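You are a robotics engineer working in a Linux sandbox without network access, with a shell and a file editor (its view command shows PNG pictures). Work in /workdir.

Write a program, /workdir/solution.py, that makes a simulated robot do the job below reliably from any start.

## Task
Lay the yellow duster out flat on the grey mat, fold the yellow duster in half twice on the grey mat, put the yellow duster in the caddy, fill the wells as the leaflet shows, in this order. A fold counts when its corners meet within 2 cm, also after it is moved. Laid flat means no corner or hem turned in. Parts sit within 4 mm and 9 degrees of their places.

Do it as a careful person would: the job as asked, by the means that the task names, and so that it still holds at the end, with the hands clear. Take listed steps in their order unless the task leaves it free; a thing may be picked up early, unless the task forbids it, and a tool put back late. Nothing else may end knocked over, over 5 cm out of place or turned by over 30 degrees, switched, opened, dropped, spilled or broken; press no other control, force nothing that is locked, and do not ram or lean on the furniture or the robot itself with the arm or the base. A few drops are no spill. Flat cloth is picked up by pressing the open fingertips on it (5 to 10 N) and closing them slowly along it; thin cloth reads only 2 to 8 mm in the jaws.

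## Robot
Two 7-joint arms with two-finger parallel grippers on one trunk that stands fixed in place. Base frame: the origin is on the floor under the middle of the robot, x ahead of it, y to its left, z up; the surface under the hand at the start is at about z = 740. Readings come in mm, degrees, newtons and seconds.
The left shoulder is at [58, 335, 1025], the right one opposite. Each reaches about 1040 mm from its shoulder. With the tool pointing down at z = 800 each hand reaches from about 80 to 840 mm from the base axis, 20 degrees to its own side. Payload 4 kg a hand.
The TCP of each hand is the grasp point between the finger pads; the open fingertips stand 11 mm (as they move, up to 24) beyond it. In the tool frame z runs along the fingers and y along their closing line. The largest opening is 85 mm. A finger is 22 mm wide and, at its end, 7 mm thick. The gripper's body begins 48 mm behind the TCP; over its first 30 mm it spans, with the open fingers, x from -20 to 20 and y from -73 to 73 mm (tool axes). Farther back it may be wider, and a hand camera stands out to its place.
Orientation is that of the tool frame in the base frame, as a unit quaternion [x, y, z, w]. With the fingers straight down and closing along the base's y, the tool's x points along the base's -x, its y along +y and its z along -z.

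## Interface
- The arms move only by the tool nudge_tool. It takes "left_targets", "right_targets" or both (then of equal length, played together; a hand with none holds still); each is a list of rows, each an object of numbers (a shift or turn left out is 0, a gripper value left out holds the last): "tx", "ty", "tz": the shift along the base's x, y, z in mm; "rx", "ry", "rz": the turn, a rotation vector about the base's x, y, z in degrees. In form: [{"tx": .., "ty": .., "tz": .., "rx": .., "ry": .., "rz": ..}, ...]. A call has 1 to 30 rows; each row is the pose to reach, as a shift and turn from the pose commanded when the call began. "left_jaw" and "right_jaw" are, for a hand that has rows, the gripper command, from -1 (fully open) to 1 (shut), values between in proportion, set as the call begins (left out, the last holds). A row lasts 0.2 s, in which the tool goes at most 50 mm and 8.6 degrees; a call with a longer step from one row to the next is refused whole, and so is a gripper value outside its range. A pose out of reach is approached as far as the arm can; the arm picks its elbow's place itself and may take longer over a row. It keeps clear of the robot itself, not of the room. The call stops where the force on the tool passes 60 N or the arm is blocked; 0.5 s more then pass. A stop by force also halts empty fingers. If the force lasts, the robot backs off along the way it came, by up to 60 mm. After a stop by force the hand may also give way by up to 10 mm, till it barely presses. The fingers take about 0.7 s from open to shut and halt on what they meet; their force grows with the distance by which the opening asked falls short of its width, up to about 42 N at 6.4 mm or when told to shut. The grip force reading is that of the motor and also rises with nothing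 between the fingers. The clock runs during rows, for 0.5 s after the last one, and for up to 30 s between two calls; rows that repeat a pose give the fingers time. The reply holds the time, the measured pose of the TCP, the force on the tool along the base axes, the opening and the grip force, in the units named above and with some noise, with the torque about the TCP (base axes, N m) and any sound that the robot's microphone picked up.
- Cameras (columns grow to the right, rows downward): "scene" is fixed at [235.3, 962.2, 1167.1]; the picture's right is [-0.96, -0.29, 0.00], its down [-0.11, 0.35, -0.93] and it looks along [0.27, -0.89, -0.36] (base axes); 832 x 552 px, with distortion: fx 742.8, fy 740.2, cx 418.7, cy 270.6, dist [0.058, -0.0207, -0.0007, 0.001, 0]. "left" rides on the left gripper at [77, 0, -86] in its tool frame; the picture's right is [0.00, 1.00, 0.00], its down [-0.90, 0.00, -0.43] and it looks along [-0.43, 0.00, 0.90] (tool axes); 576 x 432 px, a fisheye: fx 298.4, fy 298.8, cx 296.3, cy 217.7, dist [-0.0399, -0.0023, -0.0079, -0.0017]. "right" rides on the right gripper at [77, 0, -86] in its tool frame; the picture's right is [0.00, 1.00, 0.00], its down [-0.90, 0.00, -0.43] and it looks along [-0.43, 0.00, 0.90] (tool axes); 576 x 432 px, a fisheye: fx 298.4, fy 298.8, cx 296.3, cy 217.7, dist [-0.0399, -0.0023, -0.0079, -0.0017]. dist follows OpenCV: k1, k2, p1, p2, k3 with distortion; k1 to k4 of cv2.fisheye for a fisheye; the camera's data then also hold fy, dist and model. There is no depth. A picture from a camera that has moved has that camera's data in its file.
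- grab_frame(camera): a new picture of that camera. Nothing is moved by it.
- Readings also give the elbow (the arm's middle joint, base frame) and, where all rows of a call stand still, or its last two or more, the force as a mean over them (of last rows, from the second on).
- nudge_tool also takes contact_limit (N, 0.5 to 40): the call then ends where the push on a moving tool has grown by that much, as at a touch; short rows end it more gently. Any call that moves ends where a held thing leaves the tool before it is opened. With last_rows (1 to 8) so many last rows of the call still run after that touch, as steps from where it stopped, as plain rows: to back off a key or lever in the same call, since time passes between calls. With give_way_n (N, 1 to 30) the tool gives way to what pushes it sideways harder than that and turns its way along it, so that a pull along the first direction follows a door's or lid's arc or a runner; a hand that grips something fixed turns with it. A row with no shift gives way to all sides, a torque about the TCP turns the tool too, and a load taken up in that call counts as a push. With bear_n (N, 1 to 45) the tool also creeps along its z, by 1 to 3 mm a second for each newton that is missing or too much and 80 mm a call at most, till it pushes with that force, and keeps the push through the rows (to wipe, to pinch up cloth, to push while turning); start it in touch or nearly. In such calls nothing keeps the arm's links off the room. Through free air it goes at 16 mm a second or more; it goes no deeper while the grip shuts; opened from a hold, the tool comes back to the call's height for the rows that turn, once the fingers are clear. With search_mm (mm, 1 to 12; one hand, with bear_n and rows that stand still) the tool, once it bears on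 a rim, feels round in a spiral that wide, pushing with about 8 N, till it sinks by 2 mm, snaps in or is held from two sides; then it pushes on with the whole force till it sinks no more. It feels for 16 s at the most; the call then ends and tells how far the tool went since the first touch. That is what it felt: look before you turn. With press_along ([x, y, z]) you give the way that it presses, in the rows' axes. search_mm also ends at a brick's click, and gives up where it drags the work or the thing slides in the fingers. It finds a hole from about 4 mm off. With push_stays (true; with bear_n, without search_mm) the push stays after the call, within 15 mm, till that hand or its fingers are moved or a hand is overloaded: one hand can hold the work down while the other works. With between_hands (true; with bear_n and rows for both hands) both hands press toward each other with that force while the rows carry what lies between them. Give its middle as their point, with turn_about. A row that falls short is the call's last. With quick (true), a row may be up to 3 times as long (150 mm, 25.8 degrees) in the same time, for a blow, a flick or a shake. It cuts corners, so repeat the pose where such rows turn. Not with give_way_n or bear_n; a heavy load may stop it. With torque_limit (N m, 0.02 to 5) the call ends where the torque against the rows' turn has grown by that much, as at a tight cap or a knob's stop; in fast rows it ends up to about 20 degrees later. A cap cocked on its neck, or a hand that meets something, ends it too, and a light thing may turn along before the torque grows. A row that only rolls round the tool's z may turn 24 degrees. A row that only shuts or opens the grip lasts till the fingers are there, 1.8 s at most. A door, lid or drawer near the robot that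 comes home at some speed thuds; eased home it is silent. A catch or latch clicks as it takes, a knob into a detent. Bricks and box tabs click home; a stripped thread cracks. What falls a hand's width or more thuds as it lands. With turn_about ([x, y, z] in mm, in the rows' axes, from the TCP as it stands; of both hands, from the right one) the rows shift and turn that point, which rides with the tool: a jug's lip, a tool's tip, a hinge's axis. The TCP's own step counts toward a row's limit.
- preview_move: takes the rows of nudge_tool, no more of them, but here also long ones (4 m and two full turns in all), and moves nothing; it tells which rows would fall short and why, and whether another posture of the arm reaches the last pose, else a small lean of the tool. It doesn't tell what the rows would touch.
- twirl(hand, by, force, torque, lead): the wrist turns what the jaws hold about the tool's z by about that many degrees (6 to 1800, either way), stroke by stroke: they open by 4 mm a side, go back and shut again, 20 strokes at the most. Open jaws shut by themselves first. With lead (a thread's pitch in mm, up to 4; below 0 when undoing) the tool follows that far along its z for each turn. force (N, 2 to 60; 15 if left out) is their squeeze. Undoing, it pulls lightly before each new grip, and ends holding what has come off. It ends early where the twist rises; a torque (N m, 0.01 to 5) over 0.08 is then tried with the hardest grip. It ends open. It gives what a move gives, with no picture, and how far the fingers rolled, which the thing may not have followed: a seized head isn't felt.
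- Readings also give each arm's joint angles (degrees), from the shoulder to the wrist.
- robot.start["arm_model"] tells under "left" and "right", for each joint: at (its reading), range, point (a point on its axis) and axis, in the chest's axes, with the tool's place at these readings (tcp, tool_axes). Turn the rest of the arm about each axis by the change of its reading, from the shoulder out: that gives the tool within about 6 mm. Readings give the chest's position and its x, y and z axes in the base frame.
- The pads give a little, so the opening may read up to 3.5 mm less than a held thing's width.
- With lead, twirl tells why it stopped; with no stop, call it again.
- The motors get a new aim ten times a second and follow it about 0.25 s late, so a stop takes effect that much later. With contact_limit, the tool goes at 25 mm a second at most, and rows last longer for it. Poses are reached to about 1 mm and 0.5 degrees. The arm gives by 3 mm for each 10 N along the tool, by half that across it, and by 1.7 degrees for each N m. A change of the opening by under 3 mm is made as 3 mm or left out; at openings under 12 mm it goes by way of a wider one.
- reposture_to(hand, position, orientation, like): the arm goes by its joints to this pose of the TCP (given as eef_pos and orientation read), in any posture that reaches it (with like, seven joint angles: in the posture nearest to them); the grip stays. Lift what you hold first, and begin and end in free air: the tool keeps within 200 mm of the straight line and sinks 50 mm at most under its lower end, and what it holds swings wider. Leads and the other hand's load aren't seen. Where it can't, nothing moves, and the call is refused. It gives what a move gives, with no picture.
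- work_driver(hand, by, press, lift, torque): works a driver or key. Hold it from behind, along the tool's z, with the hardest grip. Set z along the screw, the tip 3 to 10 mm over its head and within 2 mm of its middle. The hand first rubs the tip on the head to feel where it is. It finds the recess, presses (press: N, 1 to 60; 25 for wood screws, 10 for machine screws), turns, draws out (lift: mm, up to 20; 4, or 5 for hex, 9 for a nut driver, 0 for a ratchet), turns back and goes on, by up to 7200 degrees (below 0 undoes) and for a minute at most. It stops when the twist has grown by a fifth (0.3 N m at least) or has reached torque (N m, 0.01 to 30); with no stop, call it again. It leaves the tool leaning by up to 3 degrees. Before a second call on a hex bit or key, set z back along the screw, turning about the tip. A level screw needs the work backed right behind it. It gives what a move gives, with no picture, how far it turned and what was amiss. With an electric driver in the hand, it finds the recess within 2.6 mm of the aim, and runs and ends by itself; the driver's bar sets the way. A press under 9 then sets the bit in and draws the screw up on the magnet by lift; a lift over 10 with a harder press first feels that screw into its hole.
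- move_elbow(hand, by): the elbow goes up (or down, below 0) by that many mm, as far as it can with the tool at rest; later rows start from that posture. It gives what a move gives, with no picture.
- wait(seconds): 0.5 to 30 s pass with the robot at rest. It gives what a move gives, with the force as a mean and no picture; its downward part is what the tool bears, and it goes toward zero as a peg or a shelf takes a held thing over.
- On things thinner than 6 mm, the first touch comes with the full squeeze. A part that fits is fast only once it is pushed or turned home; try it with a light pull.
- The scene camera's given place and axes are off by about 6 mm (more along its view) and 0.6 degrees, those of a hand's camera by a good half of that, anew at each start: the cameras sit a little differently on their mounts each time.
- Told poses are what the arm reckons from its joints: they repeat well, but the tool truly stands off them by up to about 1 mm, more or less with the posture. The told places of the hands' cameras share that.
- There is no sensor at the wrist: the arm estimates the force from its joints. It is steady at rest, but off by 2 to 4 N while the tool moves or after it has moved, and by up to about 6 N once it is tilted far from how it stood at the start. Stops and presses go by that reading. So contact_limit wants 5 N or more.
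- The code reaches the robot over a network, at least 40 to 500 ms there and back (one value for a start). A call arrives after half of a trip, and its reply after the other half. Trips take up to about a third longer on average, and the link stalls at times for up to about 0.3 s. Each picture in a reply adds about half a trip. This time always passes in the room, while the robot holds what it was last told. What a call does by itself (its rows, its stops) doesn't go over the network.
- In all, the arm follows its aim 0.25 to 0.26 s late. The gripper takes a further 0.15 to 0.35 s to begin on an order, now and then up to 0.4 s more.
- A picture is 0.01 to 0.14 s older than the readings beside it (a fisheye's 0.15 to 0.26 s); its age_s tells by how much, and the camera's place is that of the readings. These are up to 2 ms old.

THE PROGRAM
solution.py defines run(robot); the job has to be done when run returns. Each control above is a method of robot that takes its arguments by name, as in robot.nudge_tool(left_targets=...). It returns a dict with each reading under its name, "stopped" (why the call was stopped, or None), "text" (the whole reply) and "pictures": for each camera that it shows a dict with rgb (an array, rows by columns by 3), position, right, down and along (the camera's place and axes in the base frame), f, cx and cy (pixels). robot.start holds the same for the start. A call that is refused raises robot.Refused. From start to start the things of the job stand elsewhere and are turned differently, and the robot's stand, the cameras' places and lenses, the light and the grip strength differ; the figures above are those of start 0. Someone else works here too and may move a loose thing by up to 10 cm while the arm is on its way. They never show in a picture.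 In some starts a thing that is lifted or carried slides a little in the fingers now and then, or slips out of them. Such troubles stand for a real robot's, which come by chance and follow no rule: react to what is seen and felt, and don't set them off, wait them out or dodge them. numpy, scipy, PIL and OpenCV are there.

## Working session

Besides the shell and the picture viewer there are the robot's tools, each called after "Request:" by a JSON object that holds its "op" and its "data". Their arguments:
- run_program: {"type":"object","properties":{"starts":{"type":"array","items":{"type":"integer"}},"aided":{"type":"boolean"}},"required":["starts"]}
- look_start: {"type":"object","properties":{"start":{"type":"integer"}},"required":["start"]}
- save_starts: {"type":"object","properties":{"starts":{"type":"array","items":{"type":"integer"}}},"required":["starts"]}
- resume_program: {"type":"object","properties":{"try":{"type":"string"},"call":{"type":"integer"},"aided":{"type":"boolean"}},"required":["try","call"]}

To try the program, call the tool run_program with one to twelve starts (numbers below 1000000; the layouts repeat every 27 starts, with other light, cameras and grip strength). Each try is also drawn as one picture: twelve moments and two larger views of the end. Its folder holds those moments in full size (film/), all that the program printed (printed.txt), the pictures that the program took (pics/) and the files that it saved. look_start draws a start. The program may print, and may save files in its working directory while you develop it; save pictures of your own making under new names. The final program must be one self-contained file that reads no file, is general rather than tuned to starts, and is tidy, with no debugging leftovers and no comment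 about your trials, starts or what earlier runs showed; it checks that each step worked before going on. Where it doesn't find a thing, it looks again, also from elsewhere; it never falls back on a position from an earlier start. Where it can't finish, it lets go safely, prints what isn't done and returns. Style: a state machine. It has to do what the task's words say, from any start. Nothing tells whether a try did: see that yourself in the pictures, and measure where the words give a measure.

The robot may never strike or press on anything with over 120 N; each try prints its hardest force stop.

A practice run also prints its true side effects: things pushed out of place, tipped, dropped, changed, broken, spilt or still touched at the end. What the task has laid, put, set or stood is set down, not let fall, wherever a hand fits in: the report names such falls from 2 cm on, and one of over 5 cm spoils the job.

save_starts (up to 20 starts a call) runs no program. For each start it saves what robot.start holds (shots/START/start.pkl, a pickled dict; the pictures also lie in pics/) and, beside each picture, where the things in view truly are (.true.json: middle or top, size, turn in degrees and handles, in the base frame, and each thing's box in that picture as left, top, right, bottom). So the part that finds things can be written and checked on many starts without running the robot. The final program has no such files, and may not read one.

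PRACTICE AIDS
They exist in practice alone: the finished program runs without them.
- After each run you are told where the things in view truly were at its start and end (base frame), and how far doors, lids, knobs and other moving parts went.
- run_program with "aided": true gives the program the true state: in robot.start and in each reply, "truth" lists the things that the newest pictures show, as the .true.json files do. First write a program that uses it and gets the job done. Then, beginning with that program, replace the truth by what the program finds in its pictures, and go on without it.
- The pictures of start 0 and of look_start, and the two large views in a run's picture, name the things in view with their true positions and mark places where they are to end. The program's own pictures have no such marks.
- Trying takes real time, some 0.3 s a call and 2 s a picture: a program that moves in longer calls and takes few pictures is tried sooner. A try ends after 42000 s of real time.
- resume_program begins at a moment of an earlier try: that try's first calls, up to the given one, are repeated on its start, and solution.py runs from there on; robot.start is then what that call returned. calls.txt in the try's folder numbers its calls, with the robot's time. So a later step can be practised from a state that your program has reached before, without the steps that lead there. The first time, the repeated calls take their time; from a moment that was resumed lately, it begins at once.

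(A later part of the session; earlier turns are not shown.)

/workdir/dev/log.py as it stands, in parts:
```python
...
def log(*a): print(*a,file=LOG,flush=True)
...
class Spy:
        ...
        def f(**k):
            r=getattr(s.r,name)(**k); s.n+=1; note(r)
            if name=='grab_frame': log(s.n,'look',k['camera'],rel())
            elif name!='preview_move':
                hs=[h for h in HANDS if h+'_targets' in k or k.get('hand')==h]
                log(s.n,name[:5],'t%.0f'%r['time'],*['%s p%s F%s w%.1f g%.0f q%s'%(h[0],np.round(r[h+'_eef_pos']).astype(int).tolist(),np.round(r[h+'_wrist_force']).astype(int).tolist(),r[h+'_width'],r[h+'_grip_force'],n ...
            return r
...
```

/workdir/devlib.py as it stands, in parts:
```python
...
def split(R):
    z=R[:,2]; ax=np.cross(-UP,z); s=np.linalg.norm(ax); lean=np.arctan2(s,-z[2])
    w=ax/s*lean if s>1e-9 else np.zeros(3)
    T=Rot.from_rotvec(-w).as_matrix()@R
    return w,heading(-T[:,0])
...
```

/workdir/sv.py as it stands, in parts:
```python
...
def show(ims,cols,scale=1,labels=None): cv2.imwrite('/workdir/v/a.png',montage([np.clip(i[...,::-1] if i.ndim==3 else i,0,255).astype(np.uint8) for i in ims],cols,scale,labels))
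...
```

```bash
cd /workdir && cat src/a_geometry.py src/b_robot.py
```

```text
"""Lay out and fold the duster, put it in the caddy, then fill the caddy's wells.

Units are mm, degrees and newtons, in the robot's base frame unless a Frame is named.
A pose is a pair: the place of the TCP and the tool's rotation matrix.
"""
import itertools
import time
from dataclasses import dataclass

import cv2
import numpy as np
from scipy.ndimage import gaussian_filter1d
from scipy.optimize import least_squares
from scipy.spatial.transform import Rotation

LEFT, RIGHT = HANDS = ("left", "right")
OTHER = {LEFT: RIGHT, RIGHT: LEFT}
UP = np.array([0.0, 0.0, 1.0])
FINGERS_DOWN = np.diag([-1.0, 1.0, -1.0])
TABLE_Z = 740.0


class Setback(Exception):
    """A step did not have the result it should have."""


# ---------------------------------------------------------------- geometry

def norm(v):
    return np.linalg.norm(v, axis=-1)


def unit(v):
    v = np.asarray(v, float)
    return v / np.maximum(norm(v), 1e-9)[..., None]


def level(v):
    return np.asarray(v, float) * [1, 1, 0]


def wrap(angle, low=-180.0):
    return (angle - low) % 360 + low


def heading(v):
    return np.degrees(np.arctan2(v[1], v[0]))


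def toward(angle):
    return np.array([np.cos(np.radians(angle)), np.sin(np.radians(angle)), 0.0])


def turn(rotvec):
    """Rotation matrix of a rotation vector in degrees."""
    return cv2.Rodrigues(np.radians(np.asarray(rotvec, float)))[0]


def rotvec(matrix):
    return Rotation.from_matrix(matrix).as_rotvec(degrees=True)


def attitude(yaw, lean=(0.0, 0.0, 0.0)):
    """Tool rotation: yaw about the vertical, then the fingers lean along a level vector of degrees."""
    return turn(np.cross(lean, UP)) @ turn(UP * yaw) @ FINGERS_DOWN


def yaw_and_lean(tool):
    lean = unit(level(tool[:, 2])) * np.degrees(np.arccos(np.clip(-tool[2, 2], -1, 1)))
    return heading(-(turn(np.cross(UP, lean)) @ tool)[:, 0]), lean


class Frame:
    """A level frame on the table."""

    def __init__(self, origin, yaw):
        self.origin, self.yaw = np.array(origin, float), float(yaw)
        self.ex, self.ey = toward(yaw), toward(yaw + 90)
        self.axes = np.array([self.ex, self.ey, UP])

    def at(self, x, y, z=0.0):
        return self.origin + x * self.ex + y * self.ey + z * UP

    def world(self, points):
        return self.origin + np.asarray(points, float) @ self.axes

    def local(self, points):
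        return (np.asarray(points, float) - self.origin) @ self.axes.T

    def tool(self, yaw, lean_x=0.0, lean_y=0.0):
        return attitude(self.yaw + yaw, lean_x * self.ex + lean_y * self.ey)
# ---------------------------------------------------------------- gripper and cameras

CAMERA_AT = np.array([77.0, 0.0, -86.0])
CAMERA_AXES = turn([0, -25.5, 0]) @ turn([0, 0, 90])
CLEAR_SIGHT = np.array([-0.26, 0.0, 0.966])
TABLE_TINT = np.array([-0.41, -0.05])


def tip_length(opening):
    """How far the fingertips stand beyond the TCP."""
    return np.interp(opening, [0, 25, 35, 45, 60, 85], [24.2, 24, 23.1, 22, 18.8, 11])


def tips_on(point, tool, opening):
    """The pose that has the fingertips' lowest edge at the point."""
    return point - tool[:, 2] * tip_length(opening) + tool[:, 0] * np.clip(8 * tool[2, 0], -1, 1) * 11, tool


def tips_at(point, tool, opening=0.0):
    """The pose that has the middle between the fingertips at the point."""
    return point - tool[:, 2] * tip_length(opening), tool


def finger_boxes(opening):
    """The fingers, their links and the palm as boxes in the tool frame: lowest and highest corner."""
    pad, tip = opening / 2, tip_length(opening)
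    side = np.array([[[-11, pad, tip - 9], [11, pad + 7, tip]],
                     [[-11, pad, tip - 37], [11, pad + 14, tip - 9]],
                     [[-20, min(pad, 22), -48], [20, pad + 13, tip - 36]],
                     [[-14, pad, -48], [14, min(pad + 36, 73), tip - 36]],
                     [[-14, pad, -48], [14, min(pad + 54, 73), tip - 54]]])
    return np.concatenate([side, side * [1, -1, 1], [[[-20, -73, -92], [20, 73, -48]]]])


class Camera:
    """What has been learnt about a hand's camera: its mount error and its colour cast."""

    def __init__(self):
        self.mount, self.gains = np.zeros(6), np.ones(3, np.float32)

    def balance(self, views):
        """Set the gains so that the table, the greenest wide thing in view, gets its proper tint."""
        tints = np.concatenate([view.tint[view.clear & (view.rgb[..., 1] > 60)][::7] for view in views])
        green = np.array([np.percentile(tints[:, 0], 6), TABLE_TINT[1]])
        for radius in (0.2, 0.12, 0.08, 0.08):
            green = np.median(tints[norm(tints - green) < radius], axis=0)
        self.gains[::2] *= np.exp(TABLE_TINT - green)
        for view in views:
            view.develop()


class View:
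    """A picture of a hand's camera, with the pose and the opening of that hand."""

    def __init__(self, picture, camera, pose, opening):
        self.raw, self.camera, self.opening = picture["rgb"], camera, opening
        self.focal = np.array([picture["f"], picture["fy"]])
        self.centre = np.array([picture["cx"], picture["cy"]])
        self.dist = np.array(picture["dist"], float)
        u, _, vt = np.linalg.svd(np.array([picture[k] for k in ("right", "down", "along")]).T + pose[1] @ CAMERA_AXES / 2)
        self.told_place, self.told_axes = (picture["position"] + pose[0] + pose[1] @ CAMERA_AT) / 2, u @ vt
        tool = self.told_axes @ CAMERA_AXES.T
        self.pose = self.told_place - tool @ CAMERA_AT, tool
        self.develop()

    def develop(self):
        """Balanced colours, their tint (logs of red and blue over green) and the pixels clear of the hand."""
        self.rgb = (np.float32(self.raw) + 8) * self.camera.gains - 8
        logs = np.log(cv2.GaussianBlur(self.rgb, (0, 0), 0.8) + 8)
        self.tint = logs[..., ::2] - logs[..., 1:2]
        hidden = np.full(self.rgb.shape[:2], 1, np.uint8)
        cv2.circle(hidden, tuple(int(v) for v in self.centre), int(self.focal[0] * 0.97), 0, -1)
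        for box in finger_boxes(self.opening):
            corners = self.pose[0] + np.array(list(itertools.product(*box.T))) @ self.pose[1].T
            cv2.fillConvexPoly(hidden, cv2.convexHull(np.int32(self.project(corners))), 1)
        hidden[:2] = hidden[-2:] = 1
        self.clear = cv2.dilate(hidden, np.ones((7, 7), np.uint8)) == 0

    def placed(self, mount=None):
        mount = self.camera.mount if mount is None else mount
        return self.told_place + self.told_axes @ mount[:3], self.told_axes @ turn(mount[3:])

    def bent(self, angle):
        k, a2 = self.dist, angle * angle
        return angle * (1 + a2 * (k[0] + a2 * (k[1] + a2 * (k[2] + a2 * k[3]))))

    def project(self, points):
        place, axes = self.placed()
        q = (np.asarray(points, float) - place) @ axes
        radius = np.hypot(q[..., 0], q[..., 1]) + 1e-9
        angle = np.arctan2(radius, q[..., 2])
        spread = np.where(angle < 1.25, self.bent(angle), angle) / radius
        return q[..., :2] * spread[..., None] * self.focal + self.centre

    def rays(self, pixels, mount=None):
        q = (np.asarray(pixels, float) - self.centre) / self.focal
        radius = norm(q) + 1e-9
        angle = radius.copy()
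        for _ in range(6):
            angle += radius - self.bent(angle)
        place, axes = self.placed(mount)
        rays = np.concatenate([q * (np.sin(angle) / radius)[..., None], np.cos(angle)[..., None]], -1)
        return place, rays @ axes.T

    def ground(self, pixels, z, mount=None):
        """Where the pixels' rays meet the level z."""
        place, rays = self.rays(pixels, mount)
        return place + rays * ((z - place[2]) / np.minimum(rays[..., 2], -1e-3))[..., None]

    def sample(self, points, *images):
        """For each image its values at the pixels of the points; zero outside the picture."""
        pixels = np.float32(self.project(points))
        grid = pixels.reshape(len(pixels), -1, 2)
        return [cv2.remap(np.float32(image), grid, None, cv2.INTER_LINEAR).reshape(pixels.shape[:-1] + image.shape[2:])
                for image in images]


# ---------------------------------------------------------------- arms

TRAVEL_Z = TABLE_Z + 140


class Arm:
    """Closed-form joint angles of an arm, to judge reach and to choose a posture."""

    def __init__(self, start, hand):
        model = start["arm_model"][hand]
        points, axes = np.array(model["point"], float), unit(model["axis"])
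        tcp, self.tool = np.array(model["tcp"], float), np.array(model["tool_axes"], float).T
        for i in range(6, -1, -1):
            back = turn(-axes[i] * model["at"][i])
            points[i:], tcp = (points[i:] - points[i]) @ back.T + points[i], back @ (tcp - points[i]) + points[i]
            axes[i:], self.tool = axes[i:] @ back.T, back @ self.tool
        self.signs, self.ranges = np.sign(axes.sum(1)), np.array(model["range"], float)
        self.shoulder = points[1] + start["chest position"]
        self.upper, self.fore, self.hand = np.diff([*points[1::2, 2], tcp[2]])

    def reach(self, pose):
        """From the shoulder to the wrist."""
        return pose[0] - self.hand * pose[1][:, 2] - self.shoulder

    def limbs(self, pose):
        """The upper arm, the forearm and the hand as vectors, with the elbow up."""
        reach = self.reach(pose)
        way, span = unit(reach), np.clip(norm(reach), 150, self.upper + self.fore - 0.1)
        along = (self.upper ** 2 + span ** 2 - self.fore ** 2) / (2 * span)
        upper = way * along + unit(UP - way * way[2]) * np.sqrt(self.upper ** 2 - along ** 2)
        return np.array([upper, way * span - upper, pose[1][:, 2] * self.hand])

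    def spine(self, pose):
        """Points along the arm's middle, down to the gripper."""
        return self.shoulder + np.cumsum(np.repeat(self.limbs(pose) / 12, 12, axis=0), axis=0)[:-6]

    def joints(self, pose):
        angles, frame = [], np.eye(3)
        for limb in self.limbs(pose):
            x, y, z = frame.T @ unit(limb)
            swing, bend = np.degrees([np.arctan2(y, x), np.arccos(np.clip(z, -1, 1))])
            if len(angles) == 4 and abs(swing) > 90:
                swing, bend = wrap(swing + 180), -bend
            frame = frame @ turn(UP * swing) @ turn([0, bend, 0])
            angles += [swing, bend]
        return np.array(angles + [heading((frame.T @ pose[1] @ self.tool.T)[:, 0])]) * self.signs

    def slack(self, pose):
        """Degrees left to the nearest limit; a stretched arm counts as one."""
        joints = self.joints(pose)
        return min(np.min(joints - self.ranges[:, 0]), np.min(self.ranges[:, 1] - joints), joints[3] - 20)

    def wound_yaw(self, pose, joints=None):
        """The pose's yaw, counted on through whole turns as the wrist has to make them."""
        cut = heading(self.reach(pose))
        if joints is not None:
            angles = np.array(joints) * self.signs
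            cut -= angles[6] + angles[4] * np.cos(np.radians(angles[5]))
        return wrap(yaw_and_lean(pose[1])[0], cut)


class Rig:
    """The robot, with its latest readings and moves given as poses."""

    def __init__(self, robot):
        self.robot, self.reading = robot, robot.start
        self.arms = {hand: Arm(robot.start, hand) for hand in HANDS}
        self.cameras = {hand: Camera() for hand in HANDS}

    def call(self, control, **arguments):
        try:
            self.reading = getattr(self.robot, control)(**arguments)
        except self.robot.Refused as refusal:
            raise Setback(f"{control} was refused: {refusal}") from None
        return self.reading["stopped"]

    def pose(self, hand):
        return (np.array(self.reading[hand + "_eef_pos"], float),
                Rotation.from_quat(self.reading[hand + "_orientation"]).as_matrix())

    def opening(self, hand):
        return self.reading[hand + "_width"]

    def squeeze(self, hand):
        return self.reading[hand + "_grip_force"]

    def force(self, hand):
        return np.array(self.reading[hand + "_wrist_force"], float)

    def view(self, hand, picture):
        return View(picture, self.cameras[hand], self.pose(hand), self.opening(hand))

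    def look(self, hand):
        time.sleep(0.4)
        return self.view(hand, self.robot.grab_frame(camera=hand)["pictures"][hand])

    def rows(self, hand, path):
        place, tool = self.pose(hand)
        rows, last = [], np.zeros(3)
        for point, rotation in path:
            spin = rotvec(rotation @ tool.T)
            last = spin - 360 * unit(spin) if norm(spin) > 90 and spin @ last < 0 else spin
            rows.append(dict(zip(("tx", "ty", "tz", "rx", "ry", "rz"), map(float, [*(point - place), *last]))))
        return rows

    def nudge(self, rows, jaws=None, **options):
        options.update({hand + "_targets": rows[hand] for hand in rows})
        options.update({hand + "_jaw": float(np.clip(1 - opening / 42.5, -1, 1)) for hand, opening in (jaws or {}).items()})
        return self.call("nudge_tool", **options)

    def hold(self, hands, jaws=None, rows=1, **options):
        return self.nudge({hand: [{"tz": 0.0}] * rows for hand in hands}, jaws, **options)

    def paths(self, goals, step, swing, unwind):
        """Poses in small steps through each hand's goals, all hands reaching theirs together."""
        def state(hand, pose, last_yaw):
            yaw, lean = yaw_and_lean(pose[1])
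            return np.r_[pose[0], lean, self.arms[hand].wound_yaw(pose) if unwind else wrap(yaw, last_yaw - 180)]

        goals = {hand: goal if isinstance(goal, list) else [goal] for hand, goal in goals.items()}
        now, paths = {}, {hand: [] for hand in goals}
        for hand in goals:
            now[hand] = state(hand, self.pose(hand), 0)
            now[hand][6] = self.arms[hand].wound_yaw(self.pose(hand), self.reading[hand + "_joint angles"])
        for leg in zip(*goals.values()):
            ways = {hand: state(hand, pose, now[hand][6]) - now[hand] for hand, pose in zip(goals, leg)}
            count = int(max(max(norm(way[:3]) / step, norm(way[3:]) / swing) for way in ways.values())) + 1
            for hand, way in ways.items():
                states = [now[hand] + way * (k + 1) / count for k in range(count)]
                paths[hand] += [(s[:3], attitude(s[6], s[3:6])) for s in states]
                now[hand] = states[-1]
        return paths

    def miss(self, hand, pose):
        place, tool = self.pose(hand)
        return max(norm(place - pose[0]), 2 * norm(rotvec(tool @ pose[1].T)))

    def move(self, goals, jaws=None, step=40.0, swing=7.5, unwind=False, **options):
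        """Move through the goals. Returns why the robot stopped, if it did."""
        paths = self.paths(goals, step, swing, unwind)
        for first in range(0, len(next(iter(paths.values()))), 30):
            parts = {hand: path[first:first + 30] for hand, path in paths.items()}
            stopped = self.nudge({hand: self.rows(hand, part) for hand, part in parts.items()}, jaws, **options)
            if stopped:
                return stopped
            jaws = None
            if "bear_n" not in options and any(self.miss(hand, part[-1]) > 4 for hand, part in parts.items()):
                rest = self.paths({hand: part[-1] for hand, part in parts.items()}, step, swing, False)
                stopped = self.nudge({hand: self.rows(hand, path[:30]) for hand, path in rest.items()}, **options)
                if stopped or any(self.miss(hand, part[-1]) > 8 for hand, part in parts.items()):
                    return stopped or "out of reach"
        return None

    def shift(self, shifts, **options):
        return self.move({hand: (self.pose(hand)[0] + by, self.pose(hand)[1]) for hand, by in shifts.items()}, **options)

    def repose(self, hand, pose):
        """Go to the pose by the joints, into the posture with the elbow up."""
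        return self.call("reposture_to", hand=hand, position=pose[0].tolist(), like=self.arms[hand].joints(pose).tolist(),
                         orientation=Rotation.from_matrix(pose[1]).as_quat().tolist())

    def go(self, goals, **options):
        stopped = self.move(goals, **options)
        if stopped:
            raise Setback(f"a move was stopped: {stopped}")

    def fly(self, goals, jaws=None, height=TRAVEL_Z):
        """Go to the goals through free air: up, across and down."""
        def raised(pose):
            return np.r_[pose[0][:2], max(pose[0][2], height)], pose[1]

        legs = {hand: [raised(self.pose(hand)), raised(goal), goal] for hand, goal in goals.items()}
        if self.move(legs, jaws, step=45, swing=8, unwind=True):
            for hand, goal in goals.items():
                if self.miss(hand, goal) > 8:
                    self.move({hand: raised(self.pose(hand))})
                    self.repose(hand, raised(goal))
            self.go(goals, jaws=jaws)

    def room(self, hand, pose, other=None):
        """The arm's slack at the pose. Nearness to the other arm, if its pose is given, counts as a limit."""
        slack = self.arms[hand].slack(pose)
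        if other is None:
            return slack
        gap = norm(self.arms[hand].spine(pose)[:, None] - self.arms[OTHER[hand]].spine(other)).min()
        return min(slack, (gap - 100) / 3)

    def roomy(self, hand, choices, poses_of, slack=4.0, other=None):
        """The first choice whose poses leave the arm that much room, else the one that leaves most."""
        def least(choice):
            return min(self.room(hand, pose, other) for pose in poses_of(choice))

        for choice in choices:
            if least(choice) >= slack:
                return choice
        return max(choices, key=least)

    def viewpoint(self, hand, target, yaw, distance, lean=(0.0, 0.0, 0.0)):
        """A pose in easy reach from which the camera has the target clear of the fingers."""
        outward = unit(level(target - self.arms[hand].shoulder))
        tools = [attitude(yaw + twist, lean + extra * outward) for extra, twist in
                 sorted(itertools.product(range(-20, 50, 5), range(-45, 46, 15)), key=lambda o: 3 * abs(o[0]) + abs(o[1]))]
        poses = [(target - tool @ (distance * CLEAR_SIGHT + CAMERA_AT), tool) for tool in tools]
        return self.roomy(hand, poses, lambda pose: [pose], 15)

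    def look_at(self, hand, target, yaw, distance, lean=(0.0, 0.0, 0.0)):
        self.fly({hand: self.viewpoint(hand, target, yaw, distance, lean)})
        return self.look(hand)
```

```bash
cd /workdir && cat src/c_mat.py src/d_duster.py src/y_job.py dev/log.py dev/var.py dev/starts.py dev/_v.py tr.sh st.sh lg.sh build.py sv.py
```

```text
# ---------------------------------------------------------------- seeing the mat

MAT_HALF, MAT_SEEN_HALF, MAT_Z = 180.0, 179.3, TABLE_Z + 4
SIDES = np.array([[1.0, 0, 0], [0, 1, 0], [-1, 0, 0], [0, -1, 0]])


def is_table(tint):
    return (tint[..., 0] < -0.27) & (np.abs(tint[..., 1] + 0.05) < 0.14)


def is_mat(tint):
    return (np.abs(tint[..., 0] + 0.05) < 0.11) & (tint[..., 1] > 0.03)


def is_yellow(tint):
    return (tint[..., 1] < -0.33) & (np.abs(tint[..., 0] - 0.15) < 0.2)


def grid(frame, xs, ys, z=0.0):
    return frame.world(np.stack(np.meshgrid(xs, ys, [z], indexing="ij"), -1)[:, :, 0])


def find_edges(view, points, normals, inside, outside, reach):
    """Search along the normals for a change from one tint to another.

    Returns which points have such an edge, and the pixels of these edges.
    """
    steps = np.arange(-reach - 6, reach + 6.1, 0.5)
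    rgb, tint, clear = view.sample(points[:, None] + normals[:, None] * steps[:, None], view.rgb, view.tint, view.clear)
    inner, outer = inside(tint) & (clear > 0.99), outside(tint) & (clear > 0.99)
    found, places = np.zeros(len(points), bool), []
    for i in range(len(points)):
        match = np.convolve(inner[i], np.r_[np.zeros(17), np.ones(8)], "valid") * np.convolve(outer[i], np.r_[np.ones(8), np.zeros(17)], "valid")
        if match.max() < 56:
            continue
        best = np.flatnonzero(match == match.max())
        k = int(np.median(best[np.abs(best - best[np.abs(best - len(match) / 2).argmin()]) < 12])) + 12
        before, after = rgb[i, k - 12:k - 7].mean(0), rgb[i, k + 8:k + 13].mean(0)
        share = (rgb[i, k - 7:k + 8] - after) @ (before - after) / max((before - after) @ (before - after), 1.0)
        found[i] = True
        places.append(points[i] + normals[i] * (steps[k - 7] - 0.25 + 0.5 * np.clip(share, -0.15, 1.15).sum()))
    return found, view.project(np.reshape(places, (-1, 3)))


def guess_mat(views):
    """The best place for a grey square with green table around it, or None."""
    best, cell = (0.45, None), 5.0
    xs, ys = np.arange(100, 1000, cell), np.arange(-600, 500, cell)
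    for yaw in range(-44, 45, 4):
        frame = Frame([0, 0, MAT_Z], yaw)
        grey, green = np.zeros((2, len(xs), len(ys)), np.float32)
        for view in views:
            tint, clear = view.sample(grid(frame, xs, ys), view.tint, view.clear)
            grey, green = np.maximum(grey, is_mat(tint) * clear), np.maximum(green, is_table(tint) * clear)
        size = int(2 * MAT_HALF / cell) + 1
        inner, outer = ((size + k, size + k) for k in (-2, 6))
        ring = cv2.boxFilter(green, -1, outer, normalize=False) - cv2.boxFilter(green, -1, (size, size), normalize=False)
        score = (cv2.blur(grey - 3 * green, inner) + 2 * ring / (outer[0] ** 2 - size ** 2)) / 3
        i, j = np.unravel_index(score.argmax(), score.shape)
        if score[i, j] > best[0]:
            best = score[i, j], Frame(frame.at(xs[i], ys[j]), yaw)
    return best[1]


def mat_edges(view, mat, reach):
    """The mat's outline in the view: pixels, their height, and the outward direction in the mat's frame."""
    along = np.linspace(-165, 165, 23)
    sides = np.repeat(SIDES, len(along), 0)
    points = sides * MAT_HALF + np.cross(UP, sides) * np.tile(along, 4)[:, None]
    points[sides @ mat.local(view.placed()[0]) > MAT_HALF, 2] = TABLE_Z - MAT_Z
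    found, pixels = find_edges(view, mat.world(points), sides @ mat.axes, is_mat, is_table, reach)
    return pixels, points[found, 2] + MAT_Z, sides[found]


def pad_edges(view):
    """The borders of the open fingers' dark pads: pixels, and for each a point, the way and the inward side in the tool frame."""
    lines = [([x, y, z], UP, [-np.sign(x), 0, 0]) for x in (13.5, -10.2) for y in (-42.25, 42.25) for z in range(4, -21, -6)]
    lines += [([x, y, 10.2], SIDES[0], -UP) for x in range(-4, 9, 3) for y in (-42.25, 42.25)]
    points, ways, inward = (np.array(part, float) for part in zip(*lines))
    pixels, ahead, within = (view.project(view.pose[0] + (points + by) @ view.pose[1].T) for by in (0, ways, inward))
    along = unit(ahead - pixels)
    across = along[:, ::-1] * [1, -1]
    across *= np.sign(((pixels - within) * across).sum(1))[:, None]
    steps, grey = np.arange(-9, 9.1, 0.25), view.rgb.mean(2)
    profiles = sum(cv2.remap(grey, np.float32((pixels + k * along)[:, None] + across[:, None] * steps[:, None]), None, cv2.INTER_LINEAR)
                   for k in range(-3, 4)) / 7
    slope = gaussian_filter1d(profiles, 3, axis=1, order=1)
    peaks = (slope[:, 1:-1] > np.maximum(slope[:, :-2], 1.0)) & (slope[:, 1:-1] >= slope[:, 2:])
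    pixels += across * steps[peaks.argmax(1) + 1, None]
    return [part[peaks.any(1)] for part in (pixels, points, ways, inward)]


def pad_gaps(view, edges, mount):
    pixels, points, ways, inward = edges
    place, rays = view.rays(pixels, mount)
    normals = unit(np.cross(rays @ view.pose[1], ways))
    return ((points - (place - view.pose[0]) @ view.pose[1]) * normals).sum(1) * np.sign((normals * inward).sum(1))


def robust(gaps):
    """Residuals in which outliers count for little."""
    return gaps / (1 + gaps ** 2) ** 0.4


def fit_mat(views, mat, cameras=()):
    """Fit the mat's frame to its outline in the views; with it the given cameras' mounts, from views with open fingers."""
    spread = np.tile([2.5, 2.5, 4.0, 0.25, 0.25, 0.25], len(cameras))
    for reach, with_pads in ((16, False), (5, True)):
        edges = [mat_edges(view, mat, reach) for view in views]
        pads = [(view, pad_edges(view)) for view in views if with_pads and view.camera in cameras]
        counts = (np.concatenate([edge[2] for edge in edges]) @ SIDES.T > 0.5).sum(0)
        if min(counts[0] + counts[2], counts[1] + counts[3]) < 6:
            raise Setback("the mat's edges are not in view")

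        def misfit(x):
            frame, mounts = Frame([x[0], x[1], MAT_Z], x[2]), dict(zip(cameras, x[3:].reshape(-1, 6)))
            gaps = [3 * pad_gaps(view, pad, mounts[view.camera]) for view, pad in pads]
            for view, (pixels, z, sides) in zip(views, edges):
                points = view.ground(pixels, z, mounts.get(view.camera))
                gaps.append(((frame.local(points) * sides).sum(1) - MAT_SEEN_HALF) * 400 / norm(points - view.told_place))
            return np.r_[robust(np.concatenate(gaps)), x[3:] / spread]

        x = least_squares(misfit, np.concatenate([mat.origin[:2], [mat.yaw]] + [camera.mount for camera in cameras])).x
        mat = Frame([x[0], x[1], MAT_Z], x[2])
        for camera, mount in zip(cameras, x[3:].reshape(-1, 6)):
            camera.mount = mount
    return mat
# ---------------------------------------------------------------- seeing the duster

DUSTER = 302.0


class Patch:
    """The largest yellow patch on a level of a frame, seen from above. Its points are in that frame."""

    def __init__(self, views, frame, xs, ys, z=1.0):
        xs, ys = np.arange(*xs, 1.0), np.arange(*ys, 1.0)
        cells = grid(frame, xs, ys, z)
        yellow, known = np.zeros((2, len(xs), len(ys)), bool)
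        for view in views:
            tint, clear = view.sample(cells, view.tint, view.clear)
            yellow |= is_yellow(tint) & (clear > 0.99) & ~known
            known |= clear > 0.99
        known[[0, -1]] = known[:, [0, -1]] = False
        solid = cv2.morphologyEx(np.uint8(yellow), cv2.MORPH_OPEN, np.ones((3, 3), np.uint8))
        contours = cv2.findContours(solid, cv2.RETR_EXTERNAL, cv2.CHAIN_APPROX_NONE)[0]
        contour = max(contours, key=cv2.contourArea, default=None)
        if contour is None or cv2.contourArea(contour) < 1500:
            raise Setback("the duster is not in view")
        j, i = contour[:, 0].T
        self.frame, self.area = frame, cv2.contourArea(contour)
        self.outline = np.c_[xs[i], ys[j], np.full(len(i), z)]
        self.is_edge = cv2.erode(np.uint8(known), np.ones((5, 5), np.uint8))[i, j] > 0
        self.edge = self.outline[self.is_edge]
        centre, size, angle = cv2.minAreaRect(np.float32(self.outline[:, :2]))
        self.centre, self.yaw = np.array([*centre, z]), wrap(2 * 2 * angle) / 4
        self.size = np.ptp(self.outline @ toward(self.yaw)), np.ptp(self.outline @ toward(self.yaw + 90))

    def corner(self, angle):
        """The corner that points toward the angle, or None where it is hidden."""
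        way = toward(angle)
        tip = (self.outline @ way).argmax()
        if not self.is_edge[norm(self.outline - self.outline[tip]) < 6].all():
            return None
        return self.outline[tip] + 1.5 * way

    def corners(self, yaw=None):
        """Far right, far left, near left and near right."""
        yaw = self.yaw if yaw is None else yaw
        return [self.corner(yaw + angle) for angle in (-45, 45, 135, 225)]

    def extent(self, angle, low, high):
        """How far the edge lies toward the angle, in the band from low to high across it."""
        along, across = self.outline @ toward(angle), self.outline @ np.abs(toward(angle + 90))
        ends = []
        for middle in np.arange(low, high + 1, 2.0):
            band = np.flatnonzero(np.abs(across - middle) < 1)
            if len(band) and self.is_edge[band[along[band].argmax()]]:
                ends.append(along[band].max() + 0.5)
        if len(ends) < 3:
            raise Setback("an edge of the duster is hidden")
        return float(np.median(ends))

    def span(self, angle, low, high):
        return self.extent(angle, low, high) + self.extent(angle + 180, low, high)

    def hollows(self, corners):
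        """For the side after each corner, how far the outline falls back behind the line to the next corner."""
        depths = []
        for first, second in zip(corners, np.roll(corners, -1, 0)):
            x, y, _ = Frame(first, heading(second - first)).local(self.edge).T
            beside = (x > 20) & (x < norm(second - first) - 20) & (y < np.minimum(x, norm(second - first) - x))
            depths.append(np.percentile(y[beside], 95) if beside.any() else 0.0)
        return np.array(depths)
# ---------------------------------------------------------------- the state machine

class Job(DusterSteps):
    """Each state is a method that returns the next one."""

    def __init__(self, robot):
        self.rig = ClothHands(robot)
        self.first_views = {hand: self.rig.view(hand, robot.start["pictures"][hand]) for hand in HANDS}
        self.mat = self.duster = self.bay = None
        self.stretches = 0

    def survey(self):
        """Find the mat, and calibrate both hands' cameras on it."""
        rig, views = self.rig, list(self.first_views.values())
        for view in views:
            view.camera.balance([view])
        self.mat = guess_mat(views)
        if self.mat is None:
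            raise Setback("the mat was not found")
        rig.repose(LEFT, rig.viewpoint(LEFT, self.mat.at(0, 330), 130, 330))
        rig.repose(RIGHT, rig.viewpoint(RIGHT, self.mat.origin, 150, 380))
        views += [rig.look(RIGHT), rig.look_at(RIGHT, self.mat.at(0, -30), 310, 350)]
        self.park(RIGHT)
        views += [rig.look_at(LEFT, self.mat.origin, yaw, distance) for yaw, distance in ((230, 380), (60, 340))]
        for camera in rig.cameras.values():
            camera.balance([view for view in views if view.camera is camera])
        self.mat = fit_mat(views, self.mat, list(rig.cameras.values()))
        self.park(LEFT)
        return self.find_duster

    def run(self):
        state = self.survey
        for _ in range(24):
            if not state:
                return
            try:
                state = state()
            except Setback as setback:
                print(f"{state.__name__}: {setback}")
                return


def run(robot):
    Job(robot).run()
# dev logging
import pickle, functools, os
LOG=open('log.txt','w'); TRUTH={}; VIEWS=[]
def log(*a): print(*a,file=LOG,flush=True)
def note(r):
    for t in r.get('truth') or []: TRUTH[t['name']+('_top' if 'top' in t else '')]=t
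class Spy:
    def __init__(s,robot): s.r=robot; s.start=robot.start; s.Refused=robot.Refused; s.n=0; note(robot.start)
    def __getattr__(s,name):
        def f(**k):
            r=getattr(s.r,name)(**k); s.n+=1; note(r)
            if name=='grab_frame': log(s.n,'look',k['camera'],rel())
            elif name!='preview_move':
                hs=[h for h in HANDS if h+'_targets' in k or k.get('hand')==h]
                log(s.n,name[:5],'t%.0f'%r['time'],*['%s p%s F%s w%.1f g%.0f q%s'%(h[0],np.round(r[h+'_eef_pos']).astype(int).tolist(),np.round(r[h+'_wrist_force']).astype(int).tolist(),r[h+'_width'],r[h+'_grip_force'],np.round(r[h+'_joint angles']).astype(int).tolist()) for h in hs],r['stopped'] or '',r.get('sound') or '')
            return r
        return f
def rel():
    if 'yellow duster' not in TRUTH or 'grey mat' not in TRUTH: return ''
    t=TRUTH['grey mat']; m=JOB.mat if JOB and JOB.mat else Frame([*t['centre'][:2],744],wrap(t['yaw']+90)); d=TRUTH['yellow duster']
    return '%s top %d open %.2f'%(np.round(m.local(d['own_corners'])).astype(int).tolist(),d['top_z']-744,d['lies_open'])
JOB=None
log(os.getcwd())
Job.note=lambda self,*a: log('#>',*a)
Job.peek=lambda self: self.rig.robot.grab_frame(camera='left')
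def traced(f):
    @functools.wraps(f)
    def g(self,*a,**k):
        log('##',f.__name__,self.rig.robot.n,rel())
        pickle.dump(dict(state=f.__name__,cameras={h:(c.mount,c.gains) for h,c in self.rig.cameras.items()},mat=self.mat and (self.mat.origin,self.mat.yaw)),open('state.pkl','wb'))
        try: return f(self,*a,**k)
        except Setback as e: log('!!',f.__name__,e); raise
    return g
for name in 'survey find_duster clear_corners lay_flat check_flat stretch fold_once check_strip fold_twice check_packet stow check_stowed find_bottles fetch insert check_wells finish recover'.split():
    if hasattr(Job,name): setattr(Job,name,traced(getattr(Job,name)))
_view=Rig.view
def view(self,hand,picture):
    p=dict(picture); p['rgb']=cv2.imencode('.png',p['rgb'])[1]
    pickle.dump(dict(hand=hand,picture=p,pose=self.pose(hand),opening=self.opening(hand),truth=dict(TRUTH),mount=self.cameras[hand].mount,gains=self.cameras[hand].gains),open('view%03d%s.pkl'%(self.robot.n,hand[0]),'wb'))
    return _view(self,hand,picture)
Rig.view=view
def run(robot):
    global JOB
    JOB=Job(Spy(robot)); JOB.run(); log('## end',JOB.rig.robot.n,rel())
START=int(os.getcwd().split('start')[-1]) if 'start' in os.getcwd() else 0
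K={s:k for k,s in enumerate(STARTS)}.get(START,0)
ALIGN=K%2; HEM_LEAN,HEM_INSET=((0,-3),(18,2))[K//2%2]; FOLD_INSET=(2,8)[K//4%2]
log('## var',ALIGN,HEM_LEAN,HEM_INSET,FOLD_INSET)
_stow=Job.stow
def stow(self):
    t=TRUTH['caddy']; c=Frame([*t['centre'][:2],746],wrap(t['yaw']+45,0)%90-45); self.bay=Frame(c.at(-49,0),c.yaw); log('#> bay',self.mat.local(self.bay.origin).round(),round(c.yaw-self.mat.yaw))
    return _stow(self)
Job.stow=stow
STARTS=[258,244,266,250,246,255,260,267]
from sv import *
def topview(f,xs=(-260,220),ys=(-260,220),z=1,s=1.0,truth=True):
    import os
    v=loadv(f); m=loadmat(os.path.dirname(f))
    X=np.arange(xs[1],xs[0],-s); Y=np.arange(ys[1],ys[0],-s)
    im,=v.sample(grid(m,X,Y,z),v.rgb); im=np.ascontiguousarray(np.clip(im,0,255).astype(np.uint8))
    if truth and 'yellow duster' in v.truth:
        for k,c in enumerate(m.local(v.truth['yellow duster']['own_corners'])):
            p=(int((ys[1]-c[1])/s),int((xs[1]-c[0])/s)); cv2.circle(im,p,2,(255,0,0),-1); cv2.putText(im,str(k),(p[0]+3,p[1]-3),0,0.4,(255,0,0))
    return im
import re
def after(run,start,state,k=0):
    """first view file after the k-th entry of a state"""
    d=f'runs/{run}_start{start}'; L=open(d+'/log.txt').read().split('\n')
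    idx=[i for i,l in enumerate(L) if l.startswith('## '+state+' ')]
    if not idx or k>=len(idx): return None
    for l in L[idx[k]:]:
        m=re.match(r'(\d+) look (\w)',l)
        if m and glob.glob(f'{d}/view{int(m[1]):03d}{m[2]}.pkl'): return f'{d}/view{int(m[1]):03d}{m[2]}.pkl'
def starts(run): return sorted(int(d.split('start')[1]) for d in glob.glob(f'runs/{run}_start*'))
#!/bin/bash
# tr.sh RUN FROM TO : corner trace between two log marks
for d in $(ls -d runs/$1_start* | sort -V); do s=${d##*start}; echo "== $s $(grep '## var' $d/log.txt | cut -c7-)"; sed -n "/$2/,/$3/p" $d/log.txt | sed -E 's/ q\[[^]]*\]//g; s/, /,/g' | awk '/look|^##|^#>|^!!/{ if(w!=""&&w!=lw){print "   " w; lw=w}; w=""; print; next} {m=""; for(i=1;i<=NF;i++) if($i~/^w[0-9]\./) m=m " " $i; if(m!="") w=m}' | sed -E 's/^[0-9]+ look left//; s/ open.*//; s/^## [a-z_]+ [0-9]+//' | uniq; done
#!/bin/bash
# states of each start of a run
for d in $(ls -d runs/$1_start* | sort -V); do s=${d##*start}; echo "== $s ($((s%27)))"; grep -E "${2:-^(## (check|end|fold|lay)|!!)}" $d/log.txt | cut -c1-${3:-150}; done
#!/bin/bash
# lg.sh RUN START FROM-regex : compact log
sed -n "/$3/,\$p" runs/$1_start$2/log.txt | sed -E 's/ q\[[^]]*\]//g; s/nudge //; s/, /,/g' | cut -c1-${4:-150}
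"""python build.py [devfile ...]  -> solution.py (src/[a-y]_*.py, then dev files)"""
import glob,sys
parts=[open(f).read().strip('\n') for f in sorted(glob.glob('/workdir/src/[a-y]_*.py'))]
open('/workdir/lib.py','w').write('\n\n\n'.join(parts)+'\n')
parts+=[open(f).read().strip('\n') for f in sys.argv[1:]]
open('/workdir/solution.py','w').write('\n\n\n'.join(parts)+'\n')
import glob,pickle,cv2,numpy as np
from lib import *
from mont import montage
np.set_printoptions(precision=2,suppress=True,linewidth=170)
def surveys(): return sorted(glob.glob('/workdir/runs/*/survey.pkl'),key=lambda f:int(f.split('start')[1].split('/')[0])%27)
def load(f):
    d=pickle.load(open(f,'rb')); mounts={h:Camera() for h in HANDS}; views=[]
    for e in d['log']:
        p=dict(e['picture']); p['rgb']=cv2.imdecode(p['rgb'],1)
        v=View(p,mounts[e['hand']],e['pose'],e['opening']); v.tag=e['tag']; v.hand=e['hand']; views.append(v)
    for h in HANDS: mounts[h].balance([v for v in views if v.hand==h])
    return int(f.split('start')[1].split('/')[0]),views,d['truth'],mounts
def tframe(T,name='grey mat',z=744):
    t=T[name]; return Frame([*t['centre'][:2],z],wrap(t['yaw']+90))
def show(ims,cols,scale=1,labels=None): cv2.imwrite('/workdir/v/a.png',montage([np.clip(i[...,::-1] if i.ndim==3 else i,0,255).astype(np.uint8) for i in ims],cols,scale,labels))
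def loadv(f):
    e=pickle.load(open(f,'rb')); c=Camera(); c.mount=e['mount']; c.gains=e['gains']; p=dict(e['picture']); p['rgb']=cv2.imdecode(p['rgb'],1)
    v=View(p,c,e['pose'],e['opening']); v.truth=e['truth']; v.hand=e['hand']; return v
def loadmat(d):
    s=pickle.load(open(d+'/state.pkl','rb')); return Frame(*s['mat'])
```

```bash
cd /workdir && bash tr.sh 082 "## check_strip" "## end" | cut -c1-220 | head -150
```

```text
== 244  1 0 -3 2
 [[8,-157,1],[9,143,3],[4,147,1],[4,-147,1]] top 14
    w4.0
 [[8,-157,1],[9,143,3],[4,147,1],[4,-147,1]] top 14
#> strip 300 4
 [[8,-157,1],[9,143,3],[4,147,1],[4,-147,1]] top 14
#> grips [-140.    4.    3.] [12.  0.  1.]
    w7.2 w1.6
 [[19,-133,1],[5,126,1],[-7,148,1],[-7,-149,3]] top 31
    w2.0 w1.6
#> pulls [2.  5.1]
 [[20,-152,17],[6,-122,17],[-86,-55,1],[-51,-129,3]] top 163
    w2.8 w1.2
 [[22,-98,1],[1,-93,1],[-84,-56,1],[-78,-139,13]] top 56
 [[23,-93,1],[1,-93,1],[-84,-56,1],[-81,-142,8]] top 53
    w3.6
 [[23,-93,1],[1,-93,1],[-84,-56,1],[-81,-142,8]] top 53
#> bay [-83. 324.   2.] 4
 [[23,-93,1],[1,-93,1],[-84,-56,1],[-81,-142,8]] top 53
    w1.6
 [[25,-79,2],[1,-93,1],[-83,-57,1],[-106,-146,5]] top 48
 [[-26,215,31],[-70,265,2],[-124,158,10],[-116,140,1]] top 175
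 [[-32,252,3],[-66,282,11],[-133,175,9],[-138,185,18]] top 55
 [[-32,252,3],[-66,282,11],[-133,177,4],[-137,185,13]] top 54
== 246  0 0 -3 8
 [[2,-148,2],[1,152,4],[-1,157,1],[-3,-143,1]] top 14
    w4.1
 [[2,-148,2],[1,152,4],[-1,157,1],[-3,-143,1]] top 14
#> strip 299 0
 [[2,-148,2],[1,152,4],[-1,157,1],[-3,-143,1]] top 14
#> grips [-144.   11.    3.] [8. 8. 1.]
    w0.0 w0.0
!! fold_twice the left hand does not hold the duster
 [[-9,-140,3],[10,128,1],[-4,156,1],[-7,-139,3]] top 25
== 250  1 18 2 2
 [[6,-157,2],[8,144,3],[2,146,1],[1,-151,1]] top 13
    w4.1
 [[6,-157,2],[8,144,3],[2,146,1],[1,-151,1]] top 13
#> strip 299 4
 [[6,-157,2],[8,144,3],[2,146,1],[1,-151,1]] top 13
#> grips [-142.    2.    3.] [ 6. -0.  1.]
    w2.4
 [[8,-137,2],[1,132,3],[1,133,1],[1,-134,1]] top 23
    w1.7 w2.4
#> pulls [1.9 3.5]
 [[10,-111,17],[2,-87,19],[-3,-92,12],[5,-105,13]] top 165
    w1.7 w2.9
 [[15,-60,1],[3,-48,1],[-8,-57,2],[4,-60,1]] top 25
 [[12,-54,1],[3,-43,1],[-8,-52,2],[0,-55,2]] top 26
    w3.6
 [[12,-54,1],[3,-43,1],[-8,-52,2],[0,-55,2]] top 26
#> bay [-57. 324.   2.] 1
 [[12,-54,1],[3,-43,1],[-8,-52,2],[0,-55,2]] top 26
    w1.7
 [[20,-15,1],[3,-40,1],[-8,-50,3],[0,-50,2]] top 29
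 [[-32,228,48],[-48,279,3],[-113,121,4],[-43,106,1]] top 178
 [[14,276,5],[-64,281,6],[-140,159,8],[-37,162,1]] top 47
 [[15,276,3],[-64,280,5],[-137,158,2],[-37,162,1]] top 48
== 255  1 0 -3 8
 [[5,-165,1],[9,136,4],[3,142,1],[2,-150,1]] top 14
    w4.1
 [[5,-165,1],[9,136,4],[3,142,1],[2,-150,1]] top 14
#> strip 302 4
 [[5,-165,1],[9,136,4],[3,142,1],[2,-150,1]] top 14
#> grips [-142.   -5.    3.] [10. -4.  1.]
    w1.5
 [[16,-139,1],[7,119,1],[-8,143,1],[-4,-153,1]] top 36
    w0.0 w1.2
!! fold_twice the left hand does not hold the duster
 [[47,-116,1],[18,119,1],[-8,143,1],[-4,-153,1]] top 62
== 258  0 0 -3 2
 [[8,-151,2],[6,149,3],[5,148,1],[-1,-147,1]] top 15
    w3.9
 [[8,-151,2],[6,149,3],[5,148,1],[-1,-147,1]] top 15
#> strip 297 2
 [[8,-151,2],[6,149,3],[5,148,1],[-1,-147,1]] top 15
#> grips [-142.    6.    3.] [10.  2.  1.]
    w1.6
 [[13,-132,1],[3,132,2],[-5,149,2],[-8,-148,1]] top 36
    w0.0 w1.6
!! fold_twice the left hand does not hold the duster
 [[28,-122,1],[13,127,1],[-6,147,2],[-7,-147,1]] top 56
== 260  0 18 2 8
 [[5,-153,1],[2,148,4],[-2,152,1],[-7,-145,1]] top 14
    w4.1
 [[5,-153,1],[2,148,4],[-2,152,1],[-7,-145,1]] top 14
#> strip 302 2
 [[5,-153,1],[2,148,4],[-2,152,1],[-7,-145,1]] top 14
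#> grips [-142.    7.    3.] [4. 6. 1.]
    w7.6 w3.2
 [[11,-131,1],[0,135,4],[0,138,1],[2,-127,1]] top 39
    w2.0 w3.2
#> pulls [3.  4.9]
 [[-5,-49,16],[-11,-31,17],[-11,-37,14],[-20,-45,18]] top 164
    w2.0 w3.6
 [[13,1,1],[-8,8,1],[-10,9,2],[-10,3,3]] top 29
 [[15,5,1],[-6,12,1],[-9,11,1],[-8,6,2]] top 24
    w4.3
 [[15,5,1],[-6,12,1],[-9,11,1],[-8,6,2]] top 24
#> bay [-51. 343.   2.] -2
 [[15,5,1],[-6,12,1],[-9,11,1],[-8,6,2]] top 24
    w1.5
 [[9,20,1],[-9,11,1],[-11,10,2],[-10,7,3]] top 36
 [[-53,219,40],[0,295,9],[-87,183,-2],[-82,159,1]] top 174
 [[-60,273,20],[8,323,20],[-116,199,-3],[-144,212,41]] top 54
 [[-61,272,20],[8,323,21],[-116,199,-3],[-146,212,39]] top 53
== 266  0 18 2 2
 [[4,-154,1],[6,146,3],[5,147,1],[-2,-143,1]] top 13
    w4.0
 [[4,-154,1],[6,146,3],[5,147,1],[-2,-143,1]] top 13
#> strip 297 2
 [[4,-154,1],[6,146,3],[5,147,1],[-2,-143,1]] top 13
#> grips [-144.    5.    3.] [ 4. -0.  1.]
    w6.1
 [[9,-135,1],[6,125,2],[1,138,1],[2,-132,1]] top 20
    w0.0 w2.5
!! fold_twice the left hand does not hold the duster
 [[32,-109,1],[22,106,5],[18,119,1],[19,-111,1]] top 81
== 267  1 18 2 8
 [[-18,-172,1],[9,128,4],[1,145,2],[-12,-155,1]] top 18
    w3.9
 [[-18,-172,1],[9,128,4],[1,145,2],[-12,-155,1]] top 18
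#> strip 304 2
    w0.0
 [[-11,-168,1],[6,134,5],[1,145,1],[-12,-155,1]] top 17
    w3.9
 [[-11,-168,1],[6,134,5],[1,145,1],[-12,-155,1]] top 17
#> strip 309 2
 [[-11,-168,1],[6,134,5],[1,145,1],[-12,-155,1]] top 17
#> grips [-142.   -2.    3.] [ 4. -2.  1.]
    w2.0
 [[-8,-152,1],[7,118,3],[-4,135,1],[-3,-138,1]] top 31
    w1.7 w1.7
#> pulls [1.4 2.8 5.5]
 [[-41,-158,1],[-3,-134,30],[-10,-137,14],[-5,-146,14]] top 164
    w2.0 w1.7
 [[-33,-127,1],[2,-69,1],[-9,-102,1],[-1,-109,2]] top 32
 [[-36,-120,1],[0,-68,1],[-13,-98,1],[-5,-101,2]] top 36
    w3.9
 [[-36,-120,1],[0,-68,1],[-13,-98,1],[-5,-101,2]] top 36
#> bay [-49. 314.   2.] -3
 [[-36,-120,1],[0,-68,1],[-13,-98,1],[-5,-101,2]] top 36
    w2.0
 [[-30,-103,3],[0,-67,1],[-13,-98,1],[-5,-100,2]] top 38
 [[0,196,59],[-22,255,16],[-60,255,4],[-8,195,23]] top 183
 [[18,262,13],[-32,291,20],[-29,260,3],[14,241,5]] top 60
 [[19,261,12],[-34,290,20],[-29,260,3],[14,241,5]] top 57
```

```bash
cd /workdir && for s in 246 255 258 266 250; do echo == $s; bash lg.sh 082 $s "## fold_twice" 130 | awk 'NR>2' | sed -E 's/r p.*//' | head -22 | tail -14; done; ls runs/082_start246/pics | tail -5
```

```text
== 246
99 t194 l p[345,-37,771] F[0,0,0] w46.4 g0 
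100 t195 l p[345,-37,767] F[-1,0,8] w46.8 g2 
101 t197 l p[345,-38,768] F[-1,0,9] w40.8 g0 
102 t198 l p[345,-38,768] F[-1,-2,7] w35.5 g3 
103 t199 l p[345,-37,769] F[-1,1,9] w31.3 g3 
104 t200 l p[345,-37,769] F[-1,2,8] w26.0 g3 
105 t201 l p[345,-37,769] F[0,1,7] w21.9 g4 
106 t203 l p[345,-37,770] F[-2,1,7] w16.8 g3 
107 t204 l p[345,-38,770] F[-1,0,7] w12.8 g4 
108 t210 l p[344,-37,769] F[-1,-1,7] w0.0 g32 
109 t210 l p[344,-37,770] F[-2,-2,2] w0.0 g32 
110 t211 l p[345,-36,772] F[-2,-1,-1] w0.0 g32 
!! fold_twice the left hand does not hold the duster
## end 110 [[-9,-140,3],[10,128,1],[-4,156,1],[-7,-139,3]] top 25 open 0.48
== 255
115 t213 l p[350,-30,768] F[-2,0,6] w32.5 g3 
116 t214 l p[350,-30,769] F[-2,1,7] w28.1 g3 
117 t215 l p[350,-30,769] F[-2,1,7] w22.4 g1 
118 t216 l p[350,-29,769] F[-2,3,8] w18.0 g3 
119 t218 l p[350,-28,769] F[-3,4,8] w13.9 g3 
120 t223 l p[350,-29,770] F[-2,2,7] w8.3 g20 
121 t224 l p[350,-29,770] F[0,2,2] w8.3 g19 
122 t225 l p[349,-30,771] F[-2,0,-2] w8.0 g19 
123 t226 
124 t227 
125 look left [[16,-139,1],[7,119,1],[-8,143,1],[-4,-153,1]] top 36 open 0.47
126 t228 l p[349,-30,820] F[-1,0,-1] w0.0 g34 
!! fold_twice the left hand does not hold the duster
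## end 126 [[47,-116,1],[18,119,1],[-8,143,1],[-4,-153,1]] top 62 open 0.49
== 258
107 t214 l p[289,-65,768] F[1,0,6] w30.8 g2 
108 t215 l p[289,-65,769] F[1,0,7] w26.0 g2 
109 t217 l p[289,-64,769] F[2,2,7] w22.1 g2 
110 t218 l p[290,-64,770] F[1,3,6] w16.8 g2 
111 t219 l p[290,-64,770] F[1,4,8] w12.4 g4 
112 t225 l p[290,-64,770] F[2,2,7] w8.7 g17 
113 t226 l p[290,-64,770] F[2,1,3] w8.5 g16 
114 t227 l p[289,-64,772] F[2,-1,0] w8.5 g16 
115 t228 
116 t229 
117 look left [[13,-132,1],[3,132,2],[-5,149,2],[-8,-148,1]] top 36 open 0.46
118 t230 l p[289,-64,811] F[0,0,0] w0.0 g12 
!! fold_twice the left hand does not hold the duster
## end 118 [[28,-122,1],[13,127,1],[-6,147,2],[-7,-147,1]] top 56 open 0.49
== 266
108 t221 l p[302,3,768] F[2,0,6] w32.5 g2 
109 t222 l p[302,2,769] F[1,0,6] w27.2 g2 
110 t224 l p[302,3,769] F[0,2,7] w22.8 g2 
111 t225 l p[302,4,769] F[1,2,7] w17.3 g2 
112 t226 l p[302,4,769] F[1,2,7] w13.7 g2 
113 t232 l p[302,4,769] F[0,2,6] w8.7 g14 
114 t233 l p[301,2,770] F[1,-1,1] w8.4 g14 
115 t235 l p[302,2,774] F[1,0,2] w5.1 g5 
116 t236 l p[301,3,773] F[0,0,2] w6.1 g4  
117 t242 l p[301,3,773] F[0,0,1] w6.1 g4  
118 look left [[9,-135,1],[6,125,2],[1,138,1],[2,-132,1]] top 20 open 0.46
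119 t243 l p[302,2,836] F[0,-1,0] w0.0 g20 
!! fold_twice the left hand does not hold the duster
## end 119 [[32,-109,1],[22,106,5],[18,119,1],[19,-111,1]] top 81 open 0.41
== 250
112 t230 l p[342,-42,770] F[1,2,8] w18.0 g2 
113 t231 l p[342,-42,770] F[1,2,6] w13.7 g2 
114 t237 l p[342,-43,770] F[1,2,7] w8.4 g19 
115 t238 l p[342,-43,770] F[1,0,2] w7.9 g20 
116 t239 l p[341,-43,775] F[1,0,5] w5.5 g11 
117 t240 
118 t241 
119 t243 
120 look left [[8,-137,2],[1,132,3],[1,133,1],[1,-134,1]] top 23 open 0.46
121 t246 l p[338,-136,915] F[1,-1,1] w1.7 g30 
122 t247 l p[337,-136,917] F[2,-1,1] w1.7 g30 
123 t248 l p[336,-135,918] F[4,-1,1] w1.7 g30 
#> pulls [1.9 3.5]
124 look left [[10,-111,17],[2,-87,19],[-3,-92,12],[5,-105,13]] top 165 open 0.08
116_left.png
119_left.json
119_left.png
121_left.json
121_left.png
```

```bash
cd /workdir && cat mont.py && python - <<E
from dev._v import *
ims=[];lab=[]
for s in (255,258,266,250,260,267):
    d=f'runs/082_start{s}'; L=open(d+'/log.txt').read().split('\n')
    i=[k for k,l in enumerate(L) if l.startswith('## fold_twice')][0]
    n=[int(l.split()[0]) for l in L[i:] if ' look ' in l][0]
    fs=sorted(glob.glob(d+'/pics/*left.png')); f=min(fs,key=lambda f:abs(int(f.split('/')[-1][:3])-n))
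    ims.append(cv2.imread(f)[180:420,170:430,::-1]); lab.append(str(s))
show(ims,3,1.6,lab)
E
```

```text
import cv2, numpy as np, sys
def montage(ims, cols, scale=1.0, labels=None):
    ims=[cv2.resize(i,None,fx=scale,fy=scale,interpolation=cv2.INTER_AREA if scale<1 else cv2.INTER_CUBIC) for i in ims]
    h=max(i.shape[0] for i in ims); w=max(i.shape[1] for i in ims)
    rows=(len(ims)+cols-1)//cols
    out=np.zeros((rows*h,cols*w,3),np.uint8)
    for k,i in enumerate(ims):
        if i.ndim==2: i=cv2.cvtColor(i,cv2.COLOR_GRAY2BGR)
        i=i.copy()
        if labels is not None: cv2.putText(i,str(labels[k]),(4,18),0,0.6,(0,0,255),2)
        r,c=divmod(k,cols); out[r*h:r*h+i.shape[0],c*w:c*w+i.shape[1]]=i
    return out
```

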